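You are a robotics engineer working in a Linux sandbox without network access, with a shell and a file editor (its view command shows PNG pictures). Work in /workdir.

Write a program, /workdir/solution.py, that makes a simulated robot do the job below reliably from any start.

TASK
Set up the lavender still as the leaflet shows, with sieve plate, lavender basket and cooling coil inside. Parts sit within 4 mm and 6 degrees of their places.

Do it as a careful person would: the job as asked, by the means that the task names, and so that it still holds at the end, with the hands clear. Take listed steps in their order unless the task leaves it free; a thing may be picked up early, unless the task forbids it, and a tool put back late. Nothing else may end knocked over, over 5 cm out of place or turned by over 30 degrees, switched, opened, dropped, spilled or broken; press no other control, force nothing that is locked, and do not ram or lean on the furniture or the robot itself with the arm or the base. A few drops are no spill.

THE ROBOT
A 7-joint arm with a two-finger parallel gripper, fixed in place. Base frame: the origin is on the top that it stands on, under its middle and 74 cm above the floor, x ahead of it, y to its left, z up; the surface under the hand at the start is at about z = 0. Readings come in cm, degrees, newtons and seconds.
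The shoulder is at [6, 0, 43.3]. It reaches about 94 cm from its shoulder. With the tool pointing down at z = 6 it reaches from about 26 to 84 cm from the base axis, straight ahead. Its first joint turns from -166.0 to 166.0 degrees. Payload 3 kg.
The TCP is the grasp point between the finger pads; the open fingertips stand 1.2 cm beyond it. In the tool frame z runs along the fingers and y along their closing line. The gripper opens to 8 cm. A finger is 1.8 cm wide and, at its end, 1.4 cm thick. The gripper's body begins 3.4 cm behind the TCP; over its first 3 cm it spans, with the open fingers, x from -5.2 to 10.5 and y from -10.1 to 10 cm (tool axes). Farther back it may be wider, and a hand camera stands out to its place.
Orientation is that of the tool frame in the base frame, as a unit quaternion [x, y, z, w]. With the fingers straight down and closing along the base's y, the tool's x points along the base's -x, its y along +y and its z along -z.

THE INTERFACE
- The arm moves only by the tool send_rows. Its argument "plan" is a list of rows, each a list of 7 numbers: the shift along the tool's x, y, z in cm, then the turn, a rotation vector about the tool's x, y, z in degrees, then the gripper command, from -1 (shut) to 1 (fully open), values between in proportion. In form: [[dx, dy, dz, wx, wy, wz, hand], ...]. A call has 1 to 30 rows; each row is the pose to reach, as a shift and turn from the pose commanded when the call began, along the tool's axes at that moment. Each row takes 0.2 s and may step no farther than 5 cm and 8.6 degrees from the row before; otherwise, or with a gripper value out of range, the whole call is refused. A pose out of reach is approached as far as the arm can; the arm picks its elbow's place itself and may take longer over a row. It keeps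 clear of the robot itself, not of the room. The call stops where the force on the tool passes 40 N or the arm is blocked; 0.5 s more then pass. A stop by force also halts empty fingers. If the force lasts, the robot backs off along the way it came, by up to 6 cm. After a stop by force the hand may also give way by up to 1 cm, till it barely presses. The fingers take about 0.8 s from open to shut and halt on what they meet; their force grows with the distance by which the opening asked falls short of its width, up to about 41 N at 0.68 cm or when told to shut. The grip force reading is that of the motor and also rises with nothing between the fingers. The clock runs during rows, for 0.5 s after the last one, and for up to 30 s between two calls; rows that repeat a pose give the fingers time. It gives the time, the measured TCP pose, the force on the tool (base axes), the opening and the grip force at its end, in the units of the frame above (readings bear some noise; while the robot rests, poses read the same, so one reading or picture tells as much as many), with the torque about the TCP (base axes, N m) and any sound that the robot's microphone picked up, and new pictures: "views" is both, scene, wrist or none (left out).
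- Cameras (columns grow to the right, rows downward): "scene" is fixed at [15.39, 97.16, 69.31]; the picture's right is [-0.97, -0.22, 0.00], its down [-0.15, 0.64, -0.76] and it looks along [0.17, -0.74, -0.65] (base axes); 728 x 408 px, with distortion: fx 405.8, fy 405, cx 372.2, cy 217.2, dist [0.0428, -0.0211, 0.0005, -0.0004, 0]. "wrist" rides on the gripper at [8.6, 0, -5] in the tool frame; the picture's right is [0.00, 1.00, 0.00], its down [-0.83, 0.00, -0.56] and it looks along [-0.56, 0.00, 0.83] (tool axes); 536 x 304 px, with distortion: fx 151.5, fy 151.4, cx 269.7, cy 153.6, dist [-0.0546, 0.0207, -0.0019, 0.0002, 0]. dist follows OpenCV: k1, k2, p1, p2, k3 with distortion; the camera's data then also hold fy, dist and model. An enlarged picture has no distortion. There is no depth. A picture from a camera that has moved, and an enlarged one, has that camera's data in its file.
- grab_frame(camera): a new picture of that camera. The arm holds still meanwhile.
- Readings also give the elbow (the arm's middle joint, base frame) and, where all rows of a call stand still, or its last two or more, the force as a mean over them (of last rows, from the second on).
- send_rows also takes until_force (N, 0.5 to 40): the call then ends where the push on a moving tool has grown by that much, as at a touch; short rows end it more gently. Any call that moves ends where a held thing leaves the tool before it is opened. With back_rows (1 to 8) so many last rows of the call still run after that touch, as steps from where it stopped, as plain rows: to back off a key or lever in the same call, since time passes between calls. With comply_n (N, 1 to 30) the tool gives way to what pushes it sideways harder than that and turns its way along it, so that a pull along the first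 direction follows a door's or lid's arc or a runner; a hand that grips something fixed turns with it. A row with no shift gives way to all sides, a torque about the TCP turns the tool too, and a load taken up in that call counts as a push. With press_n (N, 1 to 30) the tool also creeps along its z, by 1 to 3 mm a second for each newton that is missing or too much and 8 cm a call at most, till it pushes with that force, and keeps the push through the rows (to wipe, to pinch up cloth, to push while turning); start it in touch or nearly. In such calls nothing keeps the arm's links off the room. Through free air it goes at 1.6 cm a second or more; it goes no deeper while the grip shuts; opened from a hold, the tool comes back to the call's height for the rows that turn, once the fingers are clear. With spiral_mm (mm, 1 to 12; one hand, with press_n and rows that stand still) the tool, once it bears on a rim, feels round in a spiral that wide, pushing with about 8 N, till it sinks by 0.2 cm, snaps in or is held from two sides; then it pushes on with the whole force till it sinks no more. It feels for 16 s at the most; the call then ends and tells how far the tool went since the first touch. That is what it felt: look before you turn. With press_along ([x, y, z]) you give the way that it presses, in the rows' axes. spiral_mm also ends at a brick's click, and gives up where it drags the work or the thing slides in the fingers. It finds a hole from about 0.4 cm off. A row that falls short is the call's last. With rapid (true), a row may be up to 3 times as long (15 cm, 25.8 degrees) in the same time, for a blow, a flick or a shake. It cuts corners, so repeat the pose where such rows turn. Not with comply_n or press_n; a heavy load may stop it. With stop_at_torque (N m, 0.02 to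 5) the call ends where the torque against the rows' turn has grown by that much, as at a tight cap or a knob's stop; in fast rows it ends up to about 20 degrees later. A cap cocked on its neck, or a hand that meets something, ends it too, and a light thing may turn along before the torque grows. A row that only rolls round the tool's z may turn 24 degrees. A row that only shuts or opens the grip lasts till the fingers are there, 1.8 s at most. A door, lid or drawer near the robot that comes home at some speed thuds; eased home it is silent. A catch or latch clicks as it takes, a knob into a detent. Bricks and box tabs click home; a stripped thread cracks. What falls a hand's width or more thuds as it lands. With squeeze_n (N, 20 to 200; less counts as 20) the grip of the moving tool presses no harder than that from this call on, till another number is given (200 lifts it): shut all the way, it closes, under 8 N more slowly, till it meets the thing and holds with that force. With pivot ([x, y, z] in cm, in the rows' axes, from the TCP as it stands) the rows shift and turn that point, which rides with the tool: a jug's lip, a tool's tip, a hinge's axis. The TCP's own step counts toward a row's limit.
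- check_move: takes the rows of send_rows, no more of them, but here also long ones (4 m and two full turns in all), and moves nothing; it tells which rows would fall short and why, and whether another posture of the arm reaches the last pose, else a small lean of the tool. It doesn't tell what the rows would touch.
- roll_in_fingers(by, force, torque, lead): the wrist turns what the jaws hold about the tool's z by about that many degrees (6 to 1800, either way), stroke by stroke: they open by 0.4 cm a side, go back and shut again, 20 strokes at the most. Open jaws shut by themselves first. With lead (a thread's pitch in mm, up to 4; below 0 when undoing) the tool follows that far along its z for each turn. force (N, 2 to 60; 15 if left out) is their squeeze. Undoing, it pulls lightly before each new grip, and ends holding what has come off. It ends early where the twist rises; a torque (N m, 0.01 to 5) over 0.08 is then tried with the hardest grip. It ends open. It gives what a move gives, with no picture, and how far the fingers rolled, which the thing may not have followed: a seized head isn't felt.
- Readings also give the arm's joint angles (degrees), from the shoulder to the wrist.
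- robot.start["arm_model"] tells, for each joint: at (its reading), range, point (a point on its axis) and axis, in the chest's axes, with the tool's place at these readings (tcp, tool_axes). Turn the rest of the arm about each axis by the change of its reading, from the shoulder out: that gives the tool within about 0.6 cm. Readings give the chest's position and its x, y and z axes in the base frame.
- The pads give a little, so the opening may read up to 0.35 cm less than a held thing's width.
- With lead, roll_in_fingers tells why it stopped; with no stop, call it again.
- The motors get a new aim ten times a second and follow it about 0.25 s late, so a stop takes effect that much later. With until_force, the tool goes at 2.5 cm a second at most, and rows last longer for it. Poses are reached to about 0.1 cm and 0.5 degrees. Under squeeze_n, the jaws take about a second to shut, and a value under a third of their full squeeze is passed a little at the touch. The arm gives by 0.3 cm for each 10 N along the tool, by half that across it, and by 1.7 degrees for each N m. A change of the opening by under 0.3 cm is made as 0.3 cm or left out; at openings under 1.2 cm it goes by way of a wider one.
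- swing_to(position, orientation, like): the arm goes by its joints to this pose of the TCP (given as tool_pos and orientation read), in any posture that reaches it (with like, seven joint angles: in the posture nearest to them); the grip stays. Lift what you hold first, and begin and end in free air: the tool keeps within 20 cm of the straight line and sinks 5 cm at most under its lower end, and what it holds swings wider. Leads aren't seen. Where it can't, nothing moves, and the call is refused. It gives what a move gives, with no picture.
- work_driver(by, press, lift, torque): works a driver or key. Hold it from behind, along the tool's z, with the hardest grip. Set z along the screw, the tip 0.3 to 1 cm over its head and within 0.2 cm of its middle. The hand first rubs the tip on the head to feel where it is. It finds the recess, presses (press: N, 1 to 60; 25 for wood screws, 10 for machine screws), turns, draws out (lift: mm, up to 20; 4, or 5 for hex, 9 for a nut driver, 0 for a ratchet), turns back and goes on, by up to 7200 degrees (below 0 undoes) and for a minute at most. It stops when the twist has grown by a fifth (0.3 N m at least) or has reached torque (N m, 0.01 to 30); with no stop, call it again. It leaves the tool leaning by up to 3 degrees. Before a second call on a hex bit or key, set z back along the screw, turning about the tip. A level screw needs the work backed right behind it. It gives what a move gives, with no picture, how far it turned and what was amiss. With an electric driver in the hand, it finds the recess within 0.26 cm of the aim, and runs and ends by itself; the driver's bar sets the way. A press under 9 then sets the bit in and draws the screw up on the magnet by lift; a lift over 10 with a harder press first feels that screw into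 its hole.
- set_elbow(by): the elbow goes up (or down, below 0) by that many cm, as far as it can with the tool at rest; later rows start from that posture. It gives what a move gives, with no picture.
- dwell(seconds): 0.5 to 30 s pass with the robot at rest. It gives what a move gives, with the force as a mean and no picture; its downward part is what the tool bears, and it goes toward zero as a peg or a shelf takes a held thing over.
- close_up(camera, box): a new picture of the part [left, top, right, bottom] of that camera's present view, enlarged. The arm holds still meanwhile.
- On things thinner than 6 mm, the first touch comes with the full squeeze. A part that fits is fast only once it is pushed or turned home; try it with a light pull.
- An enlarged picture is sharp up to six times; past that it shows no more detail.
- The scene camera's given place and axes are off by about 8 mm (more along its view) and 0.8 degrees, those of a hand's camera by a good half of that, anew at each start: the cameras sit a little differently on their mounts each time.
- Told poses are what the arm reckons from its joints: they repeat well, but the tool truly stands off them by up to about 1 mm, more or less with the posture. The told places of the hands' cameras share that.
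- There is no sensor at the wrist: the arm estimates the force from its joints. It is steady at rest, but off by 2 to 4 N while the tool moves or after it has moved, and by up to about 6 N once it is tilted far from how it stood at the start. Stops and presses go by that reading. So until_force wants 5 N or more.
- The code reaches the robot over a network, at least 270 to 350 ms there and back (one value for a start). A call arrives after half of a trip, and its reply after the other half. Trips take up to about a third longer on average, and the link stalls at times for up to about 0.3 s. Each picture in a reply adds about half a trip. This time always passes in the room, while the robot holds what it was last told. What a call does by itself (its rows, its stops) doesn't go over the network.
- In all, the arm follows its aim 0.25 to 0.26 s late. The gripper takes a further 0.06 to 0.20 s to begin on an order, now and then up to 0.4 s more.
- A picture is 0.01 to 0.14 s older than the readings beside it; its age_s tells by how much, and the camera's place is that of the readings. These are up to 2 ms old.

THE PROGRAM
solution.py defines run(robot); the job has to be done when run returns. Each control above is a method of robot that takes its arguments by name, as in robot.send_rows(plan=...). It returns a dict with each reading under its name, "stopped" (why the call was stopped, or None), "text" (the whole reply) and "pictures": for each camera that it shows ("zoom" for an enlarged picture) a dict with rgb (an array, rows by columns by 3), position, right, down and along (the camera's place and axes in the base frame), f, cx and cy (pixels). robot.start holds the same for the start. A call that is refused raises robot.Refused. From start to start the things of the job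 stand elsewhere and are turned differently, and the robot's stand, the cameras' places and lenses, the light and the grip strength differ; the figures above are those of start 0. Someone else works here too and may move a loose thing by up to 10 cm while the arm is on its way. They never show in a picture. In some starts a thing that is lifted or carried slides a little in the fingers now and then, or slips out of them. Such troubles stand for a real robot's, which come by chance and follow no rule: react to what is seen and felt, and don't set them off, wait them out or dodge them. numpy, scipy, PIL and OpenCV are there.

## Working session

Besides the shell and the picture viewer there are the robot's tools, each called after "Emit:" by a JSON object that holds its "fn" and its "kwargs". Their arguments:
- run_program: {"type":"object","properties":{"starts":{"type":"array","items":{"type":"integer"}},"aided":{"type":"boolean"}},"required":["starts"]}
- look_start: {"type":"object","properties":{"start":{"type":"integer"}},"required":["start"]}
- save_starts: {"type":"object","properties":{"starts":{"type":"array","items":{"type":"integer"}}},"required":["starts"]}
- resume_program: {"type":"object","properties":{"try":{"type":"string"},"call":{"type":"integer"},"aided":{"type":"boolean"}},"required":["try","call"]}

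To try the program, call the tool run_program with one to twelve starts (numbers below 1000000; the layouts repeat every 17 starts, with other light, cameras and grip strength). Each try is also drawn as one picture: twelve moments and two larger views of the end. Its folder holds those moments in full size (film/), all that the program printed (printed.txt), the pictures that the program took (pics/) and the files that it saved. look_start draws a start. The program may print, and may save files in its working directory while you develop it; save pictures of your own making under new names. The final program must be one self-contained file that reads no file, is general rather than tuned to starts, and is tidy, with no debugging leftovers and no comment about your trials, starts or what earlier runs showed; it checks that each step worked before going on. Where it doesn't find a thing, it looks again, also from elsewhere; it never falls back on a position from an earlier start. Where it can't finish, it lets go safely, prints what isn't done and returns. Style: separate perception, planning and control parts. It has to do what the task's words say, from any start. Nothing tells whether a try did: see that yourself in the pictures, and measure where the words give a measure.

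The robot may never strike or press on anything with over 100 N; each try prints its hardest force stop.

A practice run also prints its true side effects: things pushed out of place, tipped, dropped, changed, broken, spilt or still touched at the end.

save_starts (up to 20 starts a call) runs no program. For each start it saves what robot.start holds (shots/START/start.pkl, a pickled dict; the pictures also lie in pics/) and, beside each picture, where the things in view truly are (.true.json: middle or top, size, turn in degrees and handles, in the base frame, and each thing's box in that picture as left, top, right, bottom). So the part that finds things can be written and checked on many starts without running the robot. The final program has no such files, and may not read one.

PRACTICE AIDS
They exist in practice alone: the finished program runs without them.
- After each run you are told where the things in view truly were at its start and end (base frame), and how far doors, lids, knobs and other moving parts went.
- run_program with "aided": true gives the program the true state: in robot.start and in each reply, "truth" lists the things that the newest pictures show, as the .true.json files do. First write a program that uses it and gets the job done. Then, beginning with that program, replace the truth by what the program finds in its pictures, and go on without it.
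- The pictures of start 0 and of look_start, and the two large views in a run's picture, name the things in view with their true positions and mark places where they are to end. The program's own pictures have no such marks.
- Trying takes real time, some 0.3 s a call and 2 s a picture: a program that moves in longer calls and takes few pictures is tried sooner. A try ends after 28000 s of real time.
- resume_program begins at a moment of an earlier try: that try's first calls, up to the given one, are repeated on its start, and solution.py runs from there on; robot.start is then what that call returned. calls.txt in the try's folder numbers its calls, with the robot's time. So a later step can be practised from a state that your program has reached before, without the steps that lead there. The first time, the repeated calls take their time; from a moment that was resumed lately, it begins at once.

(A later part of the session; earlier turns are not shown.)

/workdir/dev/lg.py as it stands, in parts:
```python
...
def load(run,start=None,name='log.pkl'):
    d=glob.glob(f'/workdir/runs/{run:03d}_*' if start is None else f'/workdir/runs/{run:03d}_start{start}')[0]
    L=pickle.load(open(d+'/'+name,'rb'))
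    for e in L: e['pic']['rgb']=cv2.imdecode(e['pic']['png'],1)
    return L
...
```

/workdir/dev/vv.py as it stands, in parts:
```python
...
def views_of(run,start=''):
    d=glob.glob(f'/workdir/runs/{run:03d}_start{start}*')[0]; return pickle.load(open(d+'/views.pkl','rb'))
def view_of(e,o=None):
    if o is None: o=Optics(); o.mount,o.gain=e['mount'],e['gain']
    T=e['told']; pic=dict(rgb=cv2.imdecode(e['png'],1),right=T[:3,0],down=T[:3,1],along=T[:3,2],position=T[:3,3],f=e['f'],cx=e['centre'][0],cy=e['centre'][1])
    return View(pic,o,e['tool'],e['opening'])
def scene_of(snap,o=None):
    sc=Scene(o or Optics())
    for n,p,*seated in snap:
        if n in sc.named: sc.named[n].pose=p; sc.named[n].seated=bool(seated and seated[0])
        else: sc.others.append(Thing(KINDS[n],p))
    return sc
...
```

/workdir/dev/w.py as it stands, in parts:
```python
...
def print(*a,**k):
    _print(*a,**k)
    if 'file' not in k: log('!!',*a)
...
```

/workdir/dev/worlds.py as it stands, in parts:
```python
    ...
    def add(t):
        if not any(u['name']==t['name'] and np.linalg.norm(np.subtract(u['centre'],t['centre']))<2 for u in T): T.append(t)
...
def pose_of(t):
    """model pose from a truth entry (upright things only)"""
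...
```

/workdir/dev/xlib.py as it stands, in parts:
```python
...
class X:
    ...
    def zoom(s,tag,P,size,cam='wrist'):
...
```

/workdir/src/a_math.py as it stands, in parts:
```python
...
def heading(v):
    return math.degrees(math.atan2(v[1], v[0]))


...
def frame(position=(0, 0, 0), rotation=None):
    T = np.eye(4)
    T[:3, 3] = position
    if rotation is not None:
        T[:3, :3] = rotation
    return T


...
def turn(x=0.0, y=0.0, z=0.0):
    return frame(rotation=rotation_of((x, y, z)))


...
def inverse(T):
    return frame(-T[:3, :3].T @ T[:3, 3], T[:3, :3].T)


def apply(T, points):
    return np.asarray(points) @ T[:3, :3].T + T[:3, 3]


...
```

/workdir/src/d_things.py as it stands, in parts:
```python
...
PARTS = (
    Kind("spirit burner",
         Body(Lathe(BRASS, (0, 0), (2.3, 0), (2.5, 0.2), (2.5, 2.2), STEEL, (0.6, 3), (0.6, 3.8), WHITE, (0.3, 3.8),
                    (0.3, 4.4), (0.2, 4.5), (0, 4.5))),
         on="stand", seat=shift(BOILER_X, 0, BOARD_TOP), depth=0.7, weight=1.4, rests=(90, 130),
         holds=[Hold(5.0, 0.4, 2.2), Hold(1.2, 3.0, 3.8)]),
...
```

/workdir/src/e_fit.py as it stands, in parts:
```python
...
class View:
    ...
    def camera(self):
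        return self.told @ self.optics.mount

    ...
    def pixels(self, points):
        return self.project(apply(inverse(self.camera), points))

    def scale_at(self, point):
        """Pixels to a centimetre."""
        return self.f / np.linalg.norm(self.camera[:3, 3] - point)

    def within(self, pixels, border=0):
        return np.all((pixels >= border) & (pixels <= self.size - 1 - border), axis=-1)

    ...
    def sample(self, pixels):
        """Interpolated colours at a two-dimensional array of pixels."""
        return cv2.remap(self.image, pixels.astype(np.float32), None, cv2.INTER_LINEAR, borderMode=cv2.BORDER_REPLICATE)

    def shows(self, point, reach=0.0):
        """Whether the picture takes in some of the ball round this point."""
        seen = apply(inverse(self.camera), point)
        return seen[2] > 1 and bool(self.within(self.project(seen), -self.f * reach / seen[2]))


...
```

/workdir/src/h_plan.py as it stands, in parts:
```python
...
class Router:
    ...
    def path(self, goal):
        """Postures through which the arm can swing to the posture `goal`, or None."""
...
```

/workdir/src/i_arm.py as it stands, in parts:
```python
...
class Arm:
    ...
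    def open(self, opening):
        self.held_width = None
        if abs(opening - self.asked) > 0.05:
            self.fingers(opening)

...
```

```bash
cd /workdir && cat dev/s2.py && awk '/===== tall cooler/,0' runs/021_start4/log.txt | cut -c1-200 | head -90
```

```text
"""s2.py name.. : refine a part's lathe outline from run views"""
from vv import *
exec(open('/workdir/dev/shapefit.py').read().split('\n',1)[1])
_i=Lathe.__init__
def _init(s,*o,**k): _i(s,*o,**k); s.outline=o
Lathe.__init__=_init
exec(open('/workdir/src/d_things.py').read())
KINDS.update({k.name:k for k in (STAND,*PARTS)})
M=pickle.load(open('/workdir/dev/mounts.pkl','rb'))
RUNS=eval(os.environ.get('RUNS','[(19,4),(19,7),(20,4),(20,7)]'))
ALL={rs:views_of(*rs) for rs in RUNS}
def data(name):
    D=[]; kind=KINDS[name]
    for rs,V in ALL.items():
        o=Optics(); o.mount,o.gain=M.get(rs,V[-1]['mount']),V[-1]['gain']; seen=[]
        for e in V:
            tr=[t for t in e['truth'] if t['name']==name]; sc=scene_of(e['after']); t=sc.named[name]
            if not tr or t.pose is None or e['n']<42: continue
            tr=tr[0]; v=view_of(e,o); pose=t.pose.copy(); held=e.get('held')==name
            if not v.shows(t.middle) or v.scale_at(t.middle)<11: continue
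            if any(gap(v.tool,a)[0]<1.0 and h==held for a,h in seen): continue
            if abs(tr['tilt']-angle_between(pose[:3,2],UP))>2.5: continue
            P=apply(pose,kind.body.corners)
            if tr['tilt']<3:
                pose[2,3]+=tr['foot_top_z'][0]-P[:,2].min() if held else tr['foot_top_z'][0]-pose[2,3]
                if not held: pose=frame(pose[:3,3])@turn(z=heading(pose[:3,0]))
            if not kind.period:
                if np.linalg.norm(apply(pose,kind.body.middle)-tr['centre'])>0.8: continue
                pose=moved(pose,(np.array(tr['centre'])-apply(pose,kind.body.middle))*[1,1,tr['tilt']>=3])
            for u in sc.things(t):
                tu=[x for x in e['truth'] if x['name']==u.name and x['tilt']<2]
                if tu and u.kind.on: u.pose[2,3]=tu[0]['foot_top_z'][0]
            s=sc.search([v],t)
            if s.share_in_view(kind,pose)<0.3: continue
            seen.append((v.tool,held))
            D.append((v,pose,screens_before(v,t.middle,kind.body.reach,s.screens),held or tr['tilt']>=3,(rs,e['n'])))
    return D[::max(1,len(D)//26)]
def body_of(kind,p):
    sh=[]; top=kind.body.bounds[1][2]
    for i,s in enumerate(kind.body.shapes):
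        if not s.rims: sh.append(s); continue
        i=min(i,1) if 'ring' in kind.name else i
        o=[(x[0] and p('%d r%.2f'%(i,x[0]),x[0],.08), x[1] if x[1]==0 or abs(x[1]-top)<1e-6 else p('%d z%.2f'%(i,x[1]),x[1],.12)) if isinstance(x,tuple) else x for x in s.outline]
        sh.append(Lathe(*o,at=s.at))
    return Body(*sh)
if __name__=='__main__':
  for name in sys.argv[1:]:
    kind=next(k for k in PARTS if name in k.name); D=data(kind.name)
    def sight(p):
        B=body_of(kind,p); S=[]
        for k,(v,pose,scr,free,_) in enumerate(D):
            if free: x=p('P%d'%k,np.zeros(5+bool(kind.period)),[.15,.15,.04,.7,.7,1][:5+bool(kind.period)]); x=[*x,0][:6]
            else: x=p('P%d'%k,np.zeros(2+bool(kind.period)),[.15,.15,1][:2+bool(kind.period)]); x=[x[0],x[1],0,0,0,[*x,0][2]]
            S.append((v,v.camera,B,nudged(pose,np.array(x),kind.body.middle),scr))
        return S
    p=Par(); O=shapefit(sight,p,(6,4,3,2,2),4.)
    print('==',kind.name,len(D),'views; support %.2f'%np.mean(np.concatenate([o.support() for o in O])),'dz held',np.round([p['P%d'%k][2] for k,d in enumerate(D) if d[3]],2))
    print('  ','; '.join('%s>%.2f(%.0f)'%(k.replace('0 ',''),p[k],100*p.sd[k]) for k in p if k[0]!='P' and p.sd[k]<.06))
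    O=sorted(O,key=lambda o:-len(o.points))[:6]; ims=[]
    for o in O:
        im=overlay(o.view,[o],2); c=(o.pixels.min(0)+o.pixels.max(0)).astype(int); x,y=np.clip(c-[200,170],0,[im.shape[1]-400,im.shape[0]-340]); ims.append(im[y:y+340,x:x+400])
    mont(ims,3,'/workdir/v/%s.png'%name.split()[-1],1)
 378  474s ===== tall cooler
 378  479s  plan tall cooler c3.6(1.3 1.6) grasp [0.   0.   8.03] w 5.72 tilts 22 22 open 7.72 6.92 depth 0.0 0.9 5s
 385  485s     refit tall cooler s0.45 err[ 0.16 -0.11  0.  ] tilt 0.0/0
 388  487s     refit tall cooler s0.39 err[ 0.16 -0.11  0.  ] tilt 0.0/0
 396  493s   held [24, 46, 46] shift [-0.07  0.15  0.04] [0. 0. 0.] err[ 0.22 -0.14  0.13] tilt 0.1/0  w5.80 F [-0.2  0.8 -2.6]
 396  493s  insert tall cooler c1.7 [32.24 -4.04 12.13] tilt 22 [-15. -18.   6. 164.   3.  56.  -1.]
 400  499s     refit small ring s0.57 err[0.89 0.88 0.03] tilt 0.1/0 yaw0.7
 400  499s   held [19, 47, 47, 57] shift [0.08 0.02 0.16] [0. 0. 0.] err[-0.02  0.    0.13] tilt 0.1/0 toseat [ 0.11 -0.05  6.  ] 0.1 w5.80 F [ 0.6  0.1 -0.1]
 407  504s     refit small ring s0.49 err[0.88 0.87 0.03] tilt 0.1/0 yaw0.6
 407  504s   held [44, 48, 48, 48, 48] shift [0.08 0.02 0.16] [0. 0. 0.] err[-0.01 -0.06  0.15] tilt 0.1/0 toseat [0.03 0.   1.62] 0.0 w5.80 F [-0.1  1.3  0.1]
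 408  507s   stop send_rows stopped in row 8: touch; t [-0.5, 0.9, 0.4] [32.07, -3.99, 20.19]
 409  508s     refit small ring s0.43 err[0.92 0.84 0.03] tilt 0.1/0 yaw0.4
 409  508s   held [40, 49, 48, 42, 4] shift [0.12 0.04 0.12] [0. 0. 0.] err[ 0.01 -0.06  0.13] tilt 0.1/0 toseat [-0.09  0.03  0.1 ] 0.0 w5.80 F [-0.5  0.9  0.4]
 413  511s   sits [4, 45, 62] err[ 0.02 -0.04  0.2 ] tilt 0.3/0 rel [-0.07  0.07  0.17]
 413  511s ===== cooling coil
 413  512s  plan cooling coil c2.1(0.3 0.9) grasp [ 0.    0.   13.93] w 2.15 tilts 22 22 open 4.15 3.3499999999999996 depth 2.0 11.6 1s
 417  515s     refit parts board s0.67 err[0.03 0.01 0.  ] tilt 0.0/0 yaw-0.0
 418  516s     refit cooling coil s0.66 err[ 0.14 -0.07  0.  ] tilt 0.0/0
 421  517s     refit cooling coil s0.70 err[ 0.12 -0.09  0.  ] tilt 0.0/0
 429  525s   held [33, 56, 59] shift [ 0.   -0.04  0.09] [-0.  0. -0.] err[0.12 0.01 0.06] tilt 0.4/0  w2.09 F [-0.7  0.2 -0.2]
 429  525s  insert cooling coil c1.1 [32.21 -4.   10.7 ] tilt 22 [ -8. -35.  -1. 154.   0.  83.   1.]
 432  529s     refit tall cooler s0.62 err[-0.05 -0.01  0.2 ] tilt 0.3/0
 432  529s   held [34, 58, 57, 62] shift [-0.05  0.03  0.11] [-0.  0. -0.] err[ 0.11 -0.03  0.06] tilt 0.2/0 toseat [ 0.09 -0.03 15.77] 0.3 w2.09 F [-0.8 -0.9 -0.5]
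 439  536s     refit tall cooler s0.59 err[-0.06 -0.03  0.2 ] tilt 0.3/0
 439  536s   held [50, 56, 52, 58] shift [-0.05  0.03  0.11] [-0.  0. -0.] err[ 0.14 -0.02  0.08] tilt 0.3/0 toseat [-0.01 -0.07 12.29] 0.1 w2.09 F [-0.2  1.2  1.6]
 442  549s     refit tall cooler s0.54 err[-0.    0.03  0.2 ] tilt 0.3/0
 442  549s   held [45, 54, 53, 53] shift [-0.01  0.06  0.1 ] [-0.  0. -0.] err[ 0.1  -0.1   0.07] tilt 0.4/0 toseat [-0.03 -0.01  1.17] 0.1 w2.09 F [-0.6 -0.1  0.1]
 444  564s     refit tall cooler s0.50 err[-0.04 -0.04  0.2 ] tilt 0.3/0
 444  564s   held [40, 52, 54, 50] shift [-0.04  0.04  0.06] [-0.  0. -0.] err[ 0.09 -0.09 -0.  ] tilt 0.6/0 toseat [-0.    0.01 -0.1 ] 0.2 w2.09 F [-0.2  1.3  1.7]
 448  577s   sits [50, 67, 68] err[ 0.07 -0.06  0.2 ] tilt 0.3/1 rel [ 0.1  -0.09  0.  ]
 448  577s ===== swan neck
 448  577s  plan swan neck c1.4(0.6 0.7) grasp [7.   0.   8.08] w 1.28 tilts 0 0 open 3.2800000000000002 2.48 depth 2.0 1.4 0s
 452  579s     refit thermometer s0.72 err[ 0.04 -0.03 -0.  ] tilt 0.0/0
 452  579s     refit parts board s0.71 err[ 0.08 -0.04  0.  ] tilt 0.0/0 yaw-0.1
 452  579s     refit lavender plant s0.41 err[ -0.12  -0.47 -10.75] tilt 0.0/0
 453  580s     refit swan neck s0.70 err[ 0.12 -0.06 -0.05] tilt 0.0/0 yaw0.0
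 456  582s     refit swan neck s0.64 err[ 0.11 -0.04 -0.05] tilt 0.0/0 yaw-0.0
 464  590s   held [28, 39, 49] shift [-0.01 -0.07  0.05] [-1.1 -0.6  0.3] err[ 0.1  -0.02  0.02] tilt 1.3/1 yaw-0.5  w1.30 F [-2.   1.1 -1.4]
 464  590s  insert swan neck c1.1 [48.01 -7.03 23.14] tilt 1 [  -9.  -29.   -1.  158.   -0.   51. -178.]
 470  598s     refit onion dome s0.67 err[ 0.1  -0.04  0.04] tilt 0.1/0
 470  598s     refit cooling coil s0.00 err[ 0.07 -0.06  0.2 ] tilt 0.3/1
 470  598s   held [21, 51, 56, 66, 0, 0] shift [-0.15  0.02  0.08] [-1.1 -0.6  0.3] err[ 0.17 -0.06  0.02] tilt 1.4/1 yaw-0.4 toseat [0.32 0.13 5.53] 1.4 w1.30 F [-1.7 -1.1 -0.3]
 477  603s     refit onion dome s0.68 err[ 0.08 -0.05  0.04] tilt 0.1/0
 477  603s     refit cooling coil s0.12 err[ 0.07 -0.06  0.2 ] tilt 0.3/1
 477  603s   held [42, 57, 58, 68, 11, 3] shift [-0.15 -0.03  0.06] [-1.1 -0.6  0.3] err[ 0.18 -0.04  0.07] tilt 0.3/0 yaw0.1 toseat [ 0.07 -0.02  2.12] 0.4 w1.30 F [-0.9  0.2  0.8]
 479  610s     refit onion dome s0.66 err[ 0.09 -0.04  0.04] tilt 0.1/0
 479  610s     refit cooling coil s0.11 err[ 0.07 -0.06  0.2 ] tilt 0.3/1
 479  610s   held [41, 53, 54, 65, 11, 0] shift [-0.13 -0.01  0.11] [-1.1 -0.6  0.3] err[ 0.13 -0.06  0.07] tilt 0.2/0 yaw0.5 toseat [0.04 0.04 0.07] 0.2 w1.30 F [0.7 0.  1.7]
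 483  618s   sits [0, 56, 64] err[ 0.08 -0.01 -0.01] tilt 0.0/0 yaw0.5 rel [0.01 0.06 0.  ]
 483  618s ===== thermometer
 483  619s  plan thermometer c2.0(1.0 0.1) grasp [0.   0.   2.43] w 3.33 tilts 0 0 open 5.33 4.53 depth 0.0 1.5 0s
 489  623s     refit parts board s0.66 err[ 0.14 -0.06  0.  ] tilt 0.0/0 yaw0.1
 489  623s     refit oil phial s0.44 -
 490  624s     refit thermometer s0.53 err[ 0.11 -0.01 -0.  ] tilt 0.0/0
 493  626s     refit thermometer s0.50 err[ 0.14 -0.03 -0.  ] tilt 0.0/0
 501  634s   held [55, 65, 66] shift [-0.14  0.07  0.08] [ 0. -0.  0.] err[ 0.15 -0.03  0.1 ] tilt 0.3/1  w3.28 F [0.3 0.1 1.8]
 501  634s  insert thermometer c0.4 [47.95 -6.97 31.74] tilt 0 [ -9. -19.  -0. 144.  -0.  55. -39.]
 504  638s     refit swan neck s0.53 err[ 0.13 -0.08 -0.01] tilt 0.0/0 yaw0.1
 504  638s   held [68, 71, 69, 52] shift [-0.14  0.07  0.08] [ 0. -0.  0.] err[ 0.07 -0.    0.05] tilt 0.1/0 toseat [-0.11  0.    5.61] 0.1 w3.28 F [-0.6 -0.6  1.1]
 511  642s     refit swan neck s0.53 err[ 0.1  -0.1  -0.01] tilt 0.0/0 yaw0.6
 511  642s   held [70, 68, 67, 52] shift [-0.14  0.07  0.08] [ 0. -0.  0.] err[ 0.11 -0.06 -0.  ] tilt 0.2/1 toseat [ 0.04 -0.11  2.16] 0.2 w3.28 F [-0.8  0.4  2.2]
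 514  644s     refit swan neck s0.55 err[ 0.13 -0.1  -0.01] tilt 0.0/0 yaw0.7
 514  644s   held [65, 67, 67, 55] shift [-0.14  0.07  0.08] [ 0. -0.  0.] err[ 0.15 -0.03  0.1 ] tilt 0.2/1 toseat [-0.05 -0.    2.26] 0.2 w3.28 F [ 0.2 -0.3  1.5]
 516  649s     refit swan neck s0.39 err[ 0.75 -0.14 -0.01] tilt 0.0/0 yaw0.2
 516  649s   held [62, 65, 64, 31, 39] shift [-0.14  0.07  0.08] [ 0. -0.  0.] err[0.14 0.02 0.06] tilt 0.4/0 toseat [-0.57  0.14  0.02] 0.4 w3.28 F [-2.3  1.8  6.1]
 520  655s   sits [39, 62, 58] err[ 0.15 -0.01  0.04] tilt 0.0/0 rel [-0.56  0.13 -0.  ]
 520  655s !! Not done: []
```

```bash
cd /workdir && export OMP_NUM_THREADS=1 && time RUNS='[(21,4),(21,0),(21,7)]' python3 dev/s2.py cooler coil swan thermo 2>&1 | tail -20
```

```text
== tall cooler 22 views; support 0.86 dz held [ 0.02  0.03  0.01  0.03  0.02  0.    0.01 -0.01  0.07]
   r0.42>0.42(1); z0.80>0.76(3); r2.86>2.91(0); z2.72>2.74(3); z2.88>2.76(3); z7.85>7.91(1); z8.00>7.91(1); r2.66>2.73(0); r2.57>2.59(1); z9.85>9.72(3); z1.30>1.20(3); r1.33>1.39(2)
== cooling coil 15 views; support 0.81 dz held [ 0.01  0.01  0.02  0.01  0.01 -0.01 -0.01 -0.02 -0.04  0.    0.04  0.    0.01]
   r0.25>0.20(4); r0.35>0.34(1); z0.10>0.09(3); z2.10>1.95(2); r1.17>1.17(1); z2.60>2.54(2); z2.95>2.89(2); 2 z11.00>11.05(3); 2 r2.50>2.51(1); 2 z11.30>11.29(2); 2 r1.09>1.10(0); 2 r0.82>0.84(1); 2 r0.63>0.63(0); 2 z13.78>13.79(1)
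== swan neck 16 views; support 0.87 dz held [ 0.    0.01  0.02  0.03  0.01  0.   -0.    0.  ]
   r1.00>0.98(1); r0.88>0.90(1); z8.60>8.46(5); r0.52>0.54(0); r0.35>0.33(1); z9.90>9.89(1); 1 r1.00>1.03(2)
== thermometer 10 views; support 0.81 dz held [0.05 0.03 0.02 0.02]
   r0.30>0.29(4); z1.50>1.49(2); r1.67>1.67(1); z2.70>2.71(2); r1.62>1.62(1)
real	0m13.163s
user	0m12.523s
sys	0m0.576s
```

View /workdir/v/cooler.png

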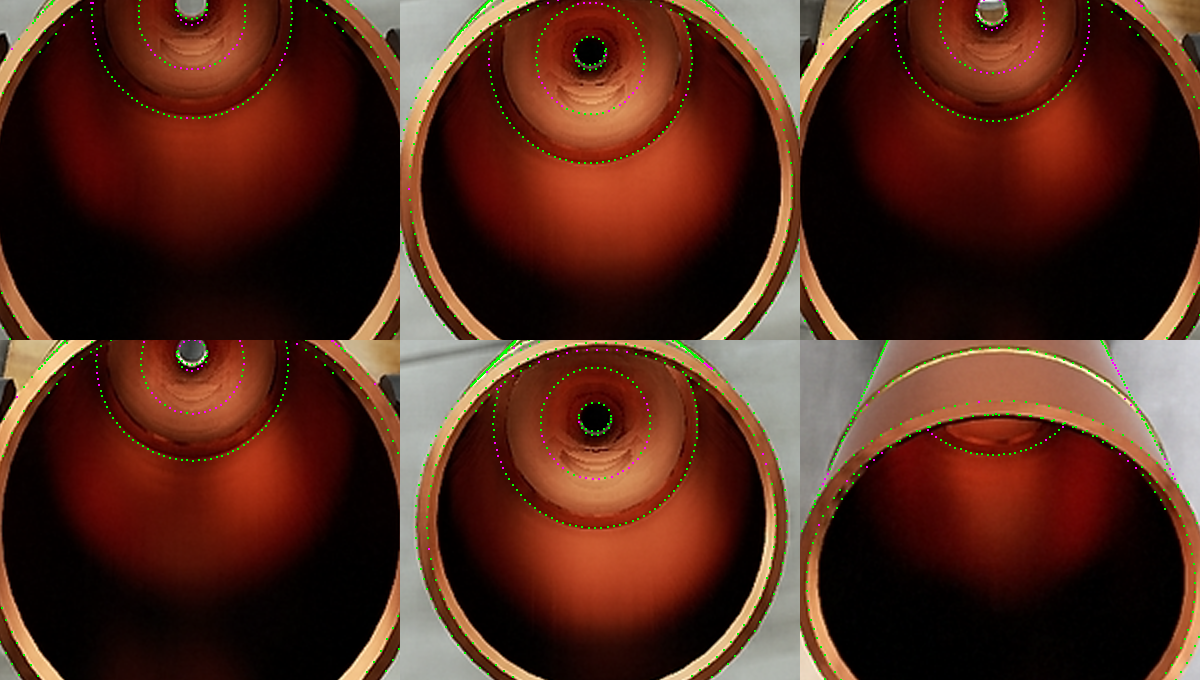

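```bash
cd /workdir && export OMP_NUM_THREADS=1 && cat > dev/t.py <<'E'
from vv import *
for rs in [(21,4),(21,0),(21,7),(21,10)]:
    V=views_of(*rs); seen={}
    for e in V:
        for t in e['truth']:
            if t['name'] in('still stand','parts board','leaflet'): seen.setdefault(t['name'],set()).add((tuple(t['centre']),t['yaw']))
    print(rs,seen)
V=views_of(21,4); T={}
for e in V:
    for t in e['truth']: T[t['name']]=t
print(T['still stand']); print(T['thermometer']); print(T['swan neck'])
S=pose_of(T['still stand'])
for k in PARTS:
    t=[u for n,u in T.items() if n.endswith(k.name)][0]; print(k.name,apply(inverse(S),t['centre']),t['tilt'],t['yaw'])
E
python3 dev/t.py 2>&1 | cut -c1-600; ls runs/021_start4 runs/021_start4/film | head -50
```

```text
(21, 4) {'still stand': {((41.0, -5.7, 6.7), 169.0)}, 'leaflet': {((61.3, 31.6, 13.3), -90.0)}, 'parts board': {((38.5, -32.0, 2.9), -90.0)}}
(21, 0) {'still stand': {((27.9, 8.0, 6.7), -90.0)}, 'parts board': {((38.5, -22.0, 2.9), -90.0)}, 'leaflet': {((59.8, 43.6, 13.3), -91.0)}}
(21, 7) {'still stand': {((28.9, -14.6, 6.7), -134.0)}, 'parts board': {((14.5, -48.9, 2.9), -122.0), ((14.4, -48.7, 2.9), -121.0)}, 'leaflet': {((72.2, -13.5, 13.3), -133.0)}}
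(21, 10) {'still stand': {((35.0, 7.9, 6.7), -174.0)}, 'leaflet': {((60.9, 43.0, 13.3), -90.0)}, 'parts board': {((45.4, -20.8, 2.9), -97.0)}}
{'name': 'still stand', 'centre': [41.0, -5.7, 6.7], 'size': [34.0, 17.0, 13.4], 'yaw': 169.0, 'tilt': 0, 'foot_top_z': [0.0, 13.4]}
{'name': 'thermometer', 'centre': [47.9, -7.0, 33.1], 'size': [3.4, 3.4, 2.8], 'yaw': -59.0, 'tilt': 0, 'foot_top_z': [31.7, 34.5]}
{'name': 'swan neck', 'centre': [40.0, -5.5, 28.2], 'size': [18.0, 2.0, 10.1], 'yaw': 169.0, 'tilt': 0, 'foot_top_z': [23.1, 33.2]}
spirit burner [-6.94  0.08  4.5 ] 0 95.0
large ring [-6.96  0.68  8.5 ] 0 169.0
boiler [-7.02 -0.04 12.  ] 0 -115.0
sieve plate [-7.04  0.06 15.5 ] 0 -44.0
short column [-7.02 -0.04 18.6 ] 0 -31.0
lavender basket [-7.12 -0.06 20.7 ] 0 -166.0
onion dome [-7.02 -0.04 24.8 ] 0 94.0
blue flask [8.96 0.01 4.8 ] 0 -1.0
funnel [ 8.86 -0.01  7.8 ] 0 -123.0
small ring [ 9.04  0.64 12.5 ] 0 169.0
tall cooler [ 9.08 -0.07 17.1 ] 0 -74.0
cooling coil [ 9.06  0.03 17.5 ] 1 -64.0
swan neck [ 1.02 -0.01 28.2 ] 0 169.0
thermometer [-7.02 -0.04 33.1 ] 0 -59.0
runs/021_start4:
calls.txt
film
film.png
log.txt
pics
printed.txt
solution.py
state_blue_flask.pkl
state_boiler.pkl
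state_cooling_coil.pkl
state_funnel.pkl
state_large_ring.pkl
state_lavender_basket.pkl
state_onion_dome.pkl
state_short_column.pkl
state_sieve_plate.pkl
state_small_ring.pkl
state_spirit_burner.pkl
state_swan_neck.pkl
state_tall_cooler.pkl
state_thermometer.pkl
views.pkl

runs/021_start4/film:
00_0s.png
01_24s.png
02_83s.png
03_113s.png
04_141s.png
05_201s.png
06_251s.png
07_345s.png
08_428s.png
09_530s.png
10_727s.png
11_767s.png
```

```bash
cd /workdir && export OMP_NUM_THREADS=1 && cat > dev/t.py <<'E'
from vv import *
V=views_of(21,4); ims=[]
for e in V:
    if e['n'] in (490,493,520):
        v=view_of(e); t=scene_of(e['after']).named['thermometer']; x,y=v.pixels(t.middle).astype(int)
        im=cv2.copyMakeBorder(v.rgb[:,:,::-1],60,60,60,60,0)[y:y+120,x:x+120]; ims.append(cv2.resize(im,(360,360),interpolation=cv2.INTER_CUBIC))
        print(e['n'],[u['yaw'] for u in e['truth'] if u['name']=='thermometer'],heading(v.camera[:3,0]))
cv2.imwrite('v/a.png',np.hstack(ims))
E
python3 dev/t.py; ls v | head -80 | tr '\n' ' '; ls runs | head -30 | tr '\n' ' '
```

```text
490 [-88.0] 90.20930520562881
1.txt 2.txt a.png a0.png a1.png a2.png b.png basket.png boiler.png burner.png coil.png column.png cooler.png dome.png flask.png funnel.png lar.png large.png oni.png scene0.png scene1.png scene2.png sieve.png small.png spi.png swa.png swan.png thermo.png wrist0.png wrist1.png 002_start1 003_start6 004_start10 005_start10 006_start10 007_start2 007_start4 007_start8 009_start10 009_start2 010_start8 011_start0 011_start1 011_start2 011_start3 011_start4 011_start5 011_start6 011_start7 011_start8 012_start10 012_start11 012_start12 012_start13 012_start14 012_start15 012_start16 012_start9 013_start2 014_start0 Traceback (most recent call last):
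  File "/workdir/dev/t.py", line 6, in <module>
    im=cv2.copyMakeBorder(v.rgb[:,:,::-1],60,60,60,60,0)[y:y+120,x:x+120]; ims.append(cv2.resize(im,(360,360),interpolation=cv2.INTER_CUBIC))
                                                                                      ~~~~~~~~~~^^^^^^^^^^^^^^^^^^^^^^^^^^^^^^^^^^^^^^^^^^^^
cv2.error: OpenCV(4.12.0) /io/opencv/modules/imgproc/src/resize.cpp:4208: error: (-215:Assertion failed) !ssize.empty() in function 'resize'
```

View /workdir/v/a.png

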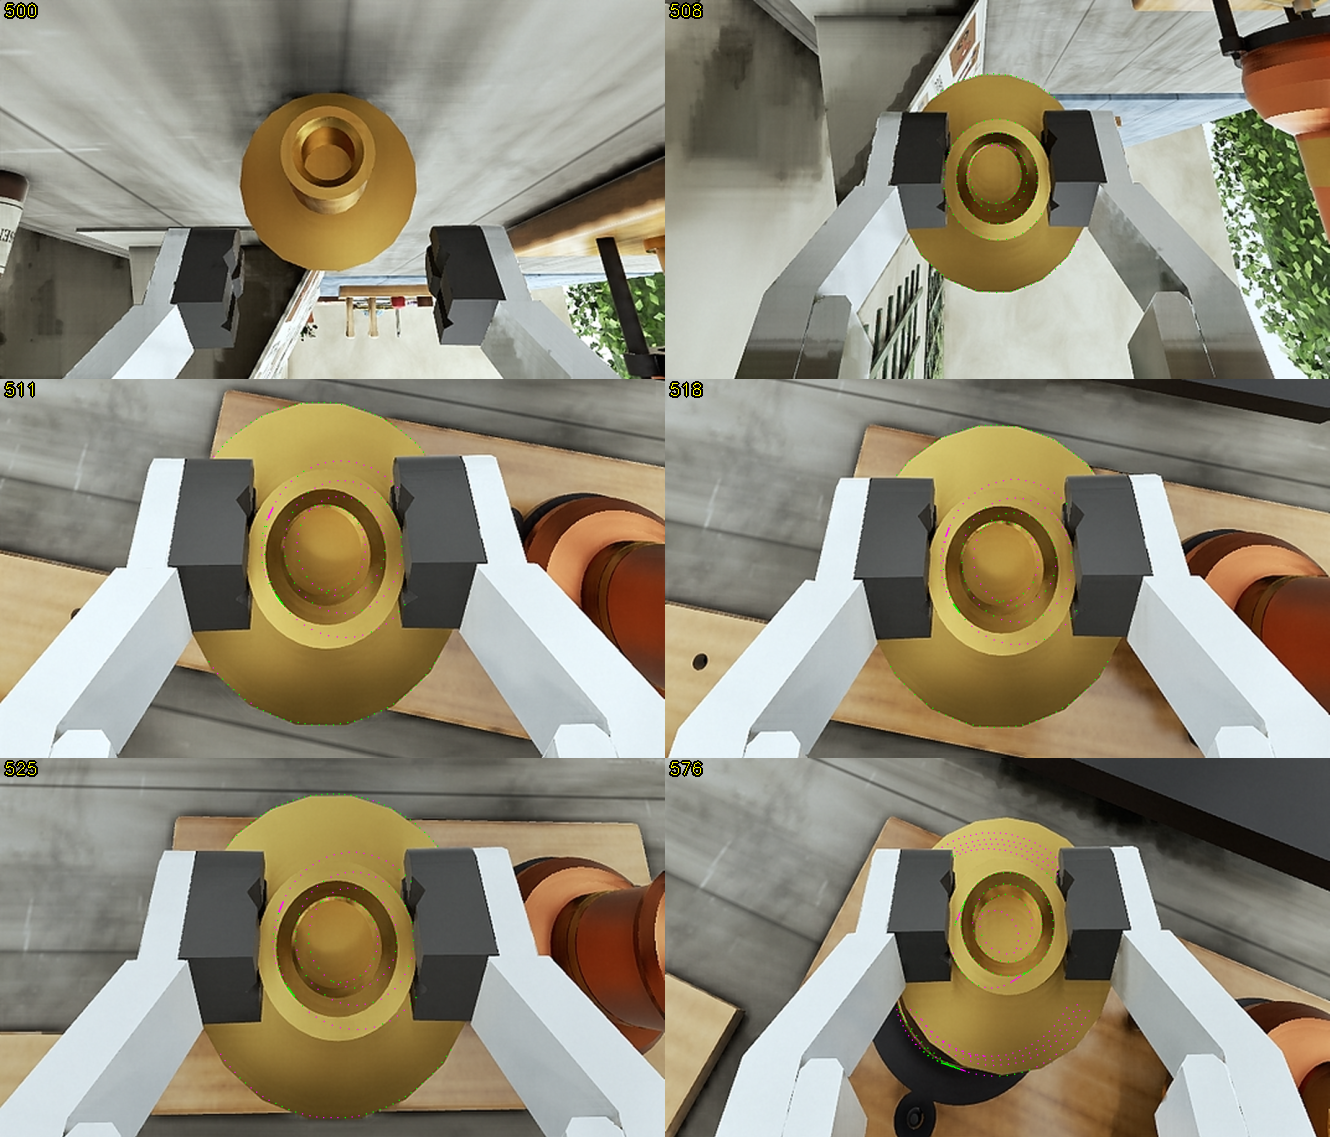

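```bash
cd /workdir && export OMP_NUM_THREADS=1 && cat > dev/t.py <<'E'
from vv import *
V=views_of(21,4); ims=[]
for e in V:
    if e['n'] in (490,493,501,520):
        v=view_of(e); t=scene_of(e['after']).named['thermometer']; x,y=v.pixels(t.middle)
        im=cv2.getRectSubPix(np.ascontiguousarray(v.rgb[:,:,::-1]),(130,130),(float(x),float(y))); ims.append(cv2.resize(im,(300,300),interpolation=cv2.INTER_CUBIC))
        print(e['n'],[u['yaw'] for u in e['truth'] if u['name']=='thermometer'],heading(v.camera[:3,0]))
cv2.imwrite('v/a.png',np.hstack(ims))
for d in sorted(glob.glob('shots/*'),key=lambda d:int(os.path.basename(d)))[:17]:
    T={}
    for f in glob.glob(d+'/pics/*.true.json'):
        j=json.load(open(f)); j=j if isinstance(j,list) else j.get('things',j)
        for t in j: T[t['name']]=t
    print(os.path.basename(d),[T.get(n,{}).get('yaw') for n in ('thermometer','parts board','swan neck')],end='; ')
E
python3 dev/t.py; ls runs/002_start1/pics runs/003_start6/pics | head -30
```

```text
490 [-88.0] 90.20930520562881
493 [-88.0] 89.69772526156326
501 [-88.0] 90.03453312053222
520 [-59.0] 119.35932816244731
0 [-130.0, None, -90.0]; 1 [-128.0, None, -76.0]; 2 [None, -90.0, -90.0]; 3 [-10.0, None, -77.0]; 4 [-88.0, None, -90.0]; 5 [None, None, -135.0]; 6 [155.0, None, -89.0]; 7 [-38.0, None, -121.0]; 8 [20.0, None, -123.0]; 9 [139.0, None, -135.0]; 10 [70.0, None, -97.0]; 11 [None, None, -108.0]; 12 [128.0, None, -90.0]; 13 [None, None, -135.0]; 14 [164.0, None, -90.0]; 15 [-146.0, -90.0, -90.0]; 16 [163.0, -135.0, -135.0]; runs/002_start1/pics:
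000_scene.json
000_scene.png
000_wrist.json
000_wrist.png

runs/003_start6/pics:
000_scene.json
000_scene.png
000_wrist.json
000_wrist.png
001_zoom.json
001_zoom.png
002_zoom.json
002_zoom.png
003_zoom.json
003_zoom.png
004_zoom.json
004_zoom.png
005_zoom.json
005_zoom.png
```

View /workdir/v/a.png

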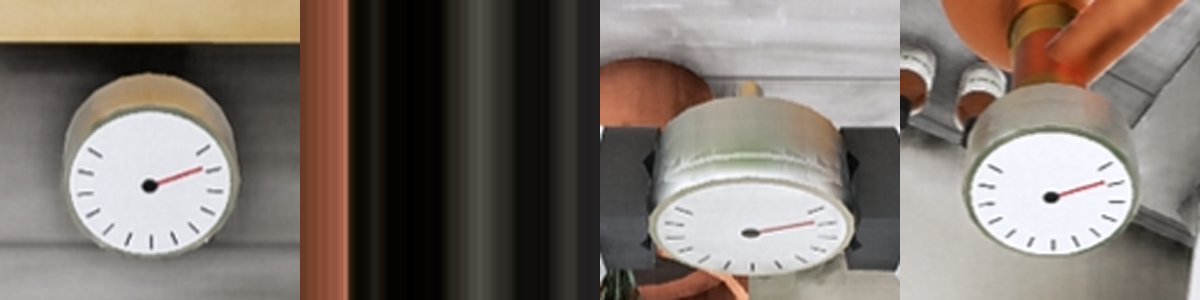

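```bash
cd /workdir && ls start0 start0/pics shots/4 shots/4/pics; python3 - <<'E'
import json,glob
names=set();keys=set()
for f in glob.glob('/workdir/shots/*/pics/*.true.json'):
    j=json.load(open(f)); 
    if not isinstance(j,list): print(list(j)); j=j.get('things')
    for t in j: names.add(t['name']); keys|=set(t)
print(names,keys)
E
cat start0/pics/000_scene.json | head -c 900; ls runs/003_start6/pics/*.png | wc -l
```

```text
shots/4:
pics
start.pkl

shots/4/pics:
000_scene.json
000_scene.png
000_scene.true.json
000_wrist.json
000_wrist.png
000_wrist.true.json

start0:
pics

start0/pics:
000_scene.json
000_scene.png
000_wrist.json
000_wrist.png
['time_s', 'things']
['time_s', 'things']
['time_s', 'things']
['time_s', 'things']
['time_s', 'things']
['time_s', 'things']
['time_s', 'things']
['time_s', 'things']
['time_s', 'things']
['time_s', 'things']
['time_s', 'things']
['time_s', 'things']
['time_s', 'things']
['time_s', 'things']
['time_s', 'things']
['time_s', 'things']
['time_s', 'things']
['time_s', 'things']
['time_s', 'things']
['time_s', 'things']
['time_s', 'things']
['time_s', 'things']
['time_s', 'things']
['time_s', 'things']
['time_s', 'things']
['time_s', 'things']
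['time_s', 'things']
['time_s', 'things']
['time_s', 'things']
['time_s', 'things']
['time_s', 'things']
['time_s', 'things']
['time_s', 'things']
['time_s', 'things']
['time_s', 'things']
['time_s', 'things']
['time_s', 'things']
['time_s', 'things']
['time_s', 'things']
['time_s', 'things']
['time_s', 'things']
['time_s', 'things']
['time_s', 'things']
['time_s', 'things']
['time_s', 'things']
['time_s', 'things']
['time_s', 'things']
['time_s', 'things']
['time_s', 'things']
['time_s', 'things']
{'lavender plant', 'oil phial', 'large ring', 'blue flask', 'boiler', 'cooling coil', 'tall cooler', 'leaflet', 'still stand', 'lavender basket', 'thermometer', 'parts board', 'short column', 'funnel', 'sieve plate', 'swan neck', 'spirit burner', 'onion dome', 'small ring'} {'name', 'size', 'foot_top_z', 'tilt', 'yaw', 'centre', 'box'}
{"position": [15.39, 97.16, 69.31], "right": [-0.9746, -0.2241, 0.0], "down": [-0.1466, 0.6374, -0.7565], "along": [0.1695, -0.7372, -0.654], "f": 405.8, "cx": 372.2, "cy": 217.2, "fy": 405.0, "dist": [0.0428, -0.0211, 0.0005, -0.0004, 0], "model": "radial", "age_s": 0.085}7
```

View /workdir/start0/pics/000_scene.png

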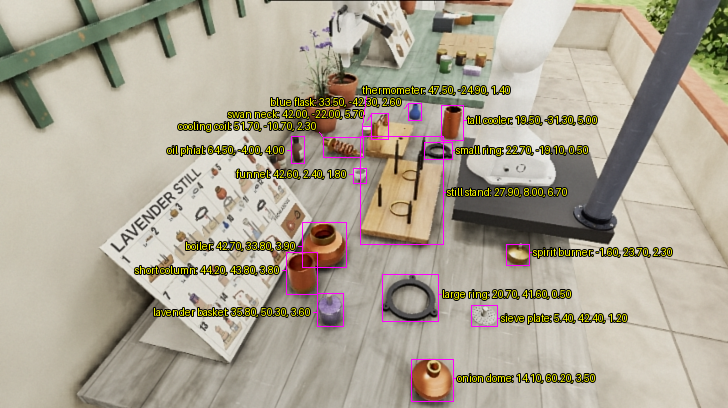

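```bash
cd /workdir && python3 - <<'E'
import cv2,glob,numpy as np
fs=sorted(glob.glob('runs/003_start6/pics/*zoom.png'))+sorted(glob.glob('runs/004_start10/pics/*zoom.png'))
print(len(fs))
ims=[cv2.resize(cv2.imread(f),(300,170)) for f in fs[:24]]
for i,im in enumerate(ims): cv2.putText(im,fs[i][5:8]+fs[i][-13:-9],(3,14),0,.5,(0,255,255),1)
while len(ims)%4: ims.append(ims[0]*0)
cv2.imwrite('v/a.png',np.vstack([np.hstack(ims[i:i+4]) for i in range(0,len(ims),4)]))
E
```

```text
13
```

View /workdir/v/a.png

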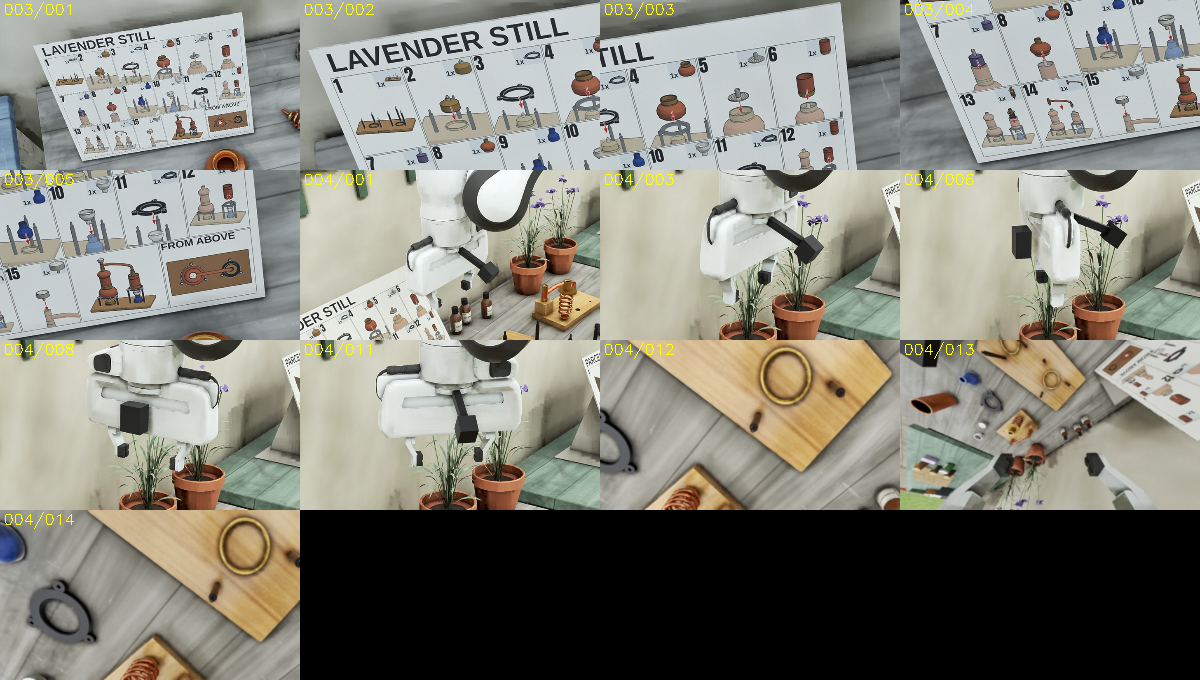

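```bash
cd /workdir && python3 - <<'E'
import cv2
im=cv2.imread('runs/003_start6/pics/005_zoom.png'); print(im.shape); h,w=im.shape[:2]
cv2.imwrite('v/a.png',cv2.resize(im[int(h*.33):int(h*.97),:int(w*.9)],None,fx=1.8,fy=1.8,interpolation=cv2.INTER_CUBIC))
E
```

```text
(409, 728, 3)
```

View /workdir/v/a.png

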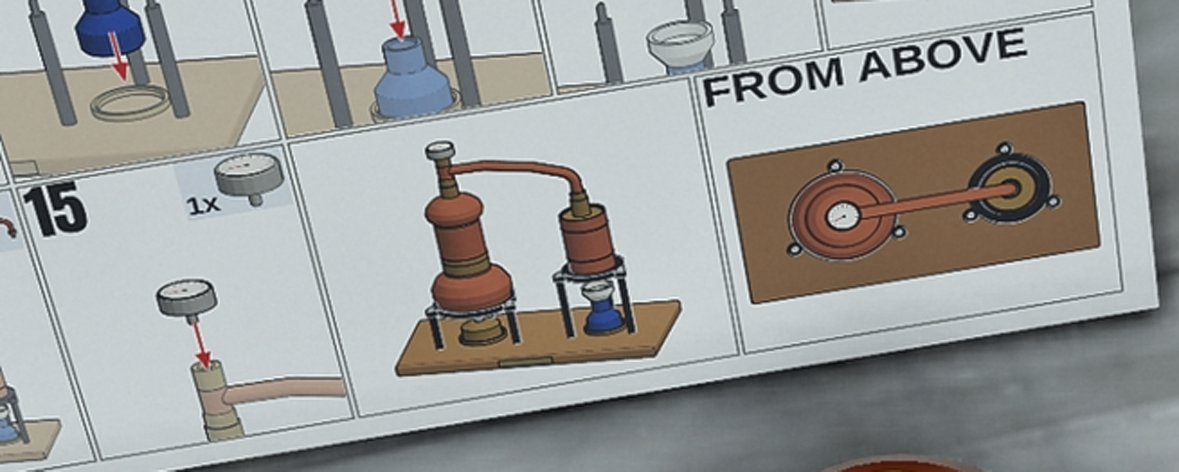

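```bash
cd /workdir && export OMP_NUM_THREADS=1
cat dev/ed.py; cat > dev/t.py <<'E'
from vv import *
def needle(v,pose):
    line=np.arange(-1.3,1.31,0.04); grid=np.stack(np.meshgrid(line,line,[2.8]),axis=-1)[:,:,0]
    col=v.sample(v.pixels(apply(pose,grid)))
    red=(col[...,0]-col[...,1:].mean(axis=2))/col.mean(axis=2)
    inside=np.hypot(grid[...,0],grid[...,1])<1.3
    red=red-np.median(red[inside]); 
    w=np.maximum(red-red[inside].max()/3,0)*inside
    P=grid[...,:2].reshape(-1,2); w=w.ravel(); m=w@P/w.sum(); val,vec=np.linalg.eigh(np.cov(P.T,aweights=w)); d=vec[:,1]*np.sign(vec[:,1]@m)
    return heading(d),heading(m),np.linalg.norm(m),red[inside].max(),np.sqrt(val)
for rs in [(21,4),(21,0),(21,7),(21,10),(20,4)]:
  for e in views_of(*rs):
    v=view_of(e); t=scene_of(e['after']).named['thermometer']; tr=[u['yaw'] for u in e['truth'] if u['name']=='thermometer']
    if t.pose is not None and tr and v.shows(t.middle) and v.within(v.pixels(t.middle),15) and v.scale_at(t.middle)>7:
        pose=frame(t.pose[:3,3])@turn(z=tr[0]); print(rs,e['n'],'%.0f'%v.scale_at(t.middle),'%.1f %.1f %.2f %.2f'%needle(v,pose)[:4],needle(v,pose)[4])
E
python3 dev/t.py | head -50
```

```text
def edit(p,*pairs):
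    p='/workdir/src/'+p if '/' not in p else p
    s=open(p).read()
    for a,b in pairs:
        assert s.count(a)==1,(p,a,s.count(a))
        s=s.replace(a,b)
    open(p,'w').write(s)
(21, 4) 317 8 158.8 -111.9 1.25 0.03 [0.03 0.18]
(21, 4) 396 8 -40.2 46.8 0.94 0.02 [0.17 0.51]
(21, 4) 413 8 -35.1 25.5 1.11 1.14 [0.07 0.14]
(21, 4) 418 14 -174.7 -85.7 0.72 1.06 [0.21 0.65]
(21, 4) 421 13 -178.6 -90.6 0.60 1.05 [0.24 0.65]
(21, 4) 429 10 -127.6 -59.0 0.77 0.76 [0.25 0.5 ]
(21, 4) 453 12 -159.7 -166.7 0.53 0.19 [0.04 0.24]
(21, 4) 456 13 -160.0 -167.1 0.53 0.21 [0.04 0.24]
(21, 4) 464 9 -26.0 57.1 0.83 0.02 [0.25 0.63]
(21, 4) 489 8 -162.1 -168.8 0.47 0.08 [0.09 0.25]
(21, 4) 490 21 -160.5 -167.4 0.51 0.32 [0.03 0.26]
(21, 4) 501 22 -161.3 -165.9 0.56 0.14 [0.05 0.27]
(21, 4) 504 20 -159.7 -165.6 0.52 0.12 [0.06 0.26]
(21, 4) 511 19 -161.3 -167.1 0.55 0.13 [0.06 0.24]
(21, 4) 514 19 -161.1 -162.8 0.56 0.13 [0.06 0.24]
(21, 4) 516 18 -159.3 -165.7 0.60 0.12 [0.06 0.24]
(21, 4) 520 21 -159.6 -165.4 0.57 0.27 [0.04 0.25]
(21, 0) 466 12 -159.0 -168.3 0.61 0.18 [0.04 0.25]
(21, 0) 587 10 -160.8 -160.3 0.68 0.15 [0.05 0.22]
(21, 0) 590 10 -160.4 -160.1 0.66 0.16 [0.05 0.24]
(21, 0) 598 8 -161.8 -160.9 0.60 0.12 [0.08 0.24]
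(20, 4) 161 7 18.9 -69.9 0.87 0.05 [0.2  0.58]
(20, 4) 163 7 146.9 -156.9 0.77 0.11 [0.27 0.84]
(20, 4) 167 8 9.4 42.6 0.38 0.10 [0.1  0.64]
(20, 4) 197 8 -159.4 -158.2 0.46 0.07 [0.15 0.47]
(20, 4) 229 7 -159.6 -160.0 0.40 0.07 [0.12 0.35]
(20, 4) 261 8 -163.1 116.0 0.68 1.97 [0.28 0.58]
(20, 4) 298 8 -152.2 -167.1 0.45 0.06 [0.12 0.21]
(20, 4) 330 7 -129.0 -153.7 0.75 0.03 [0.22 0.38]
(20, 4) 374 8 -14.3 49.9 0.54 0.01 [0.34 0.61]
```

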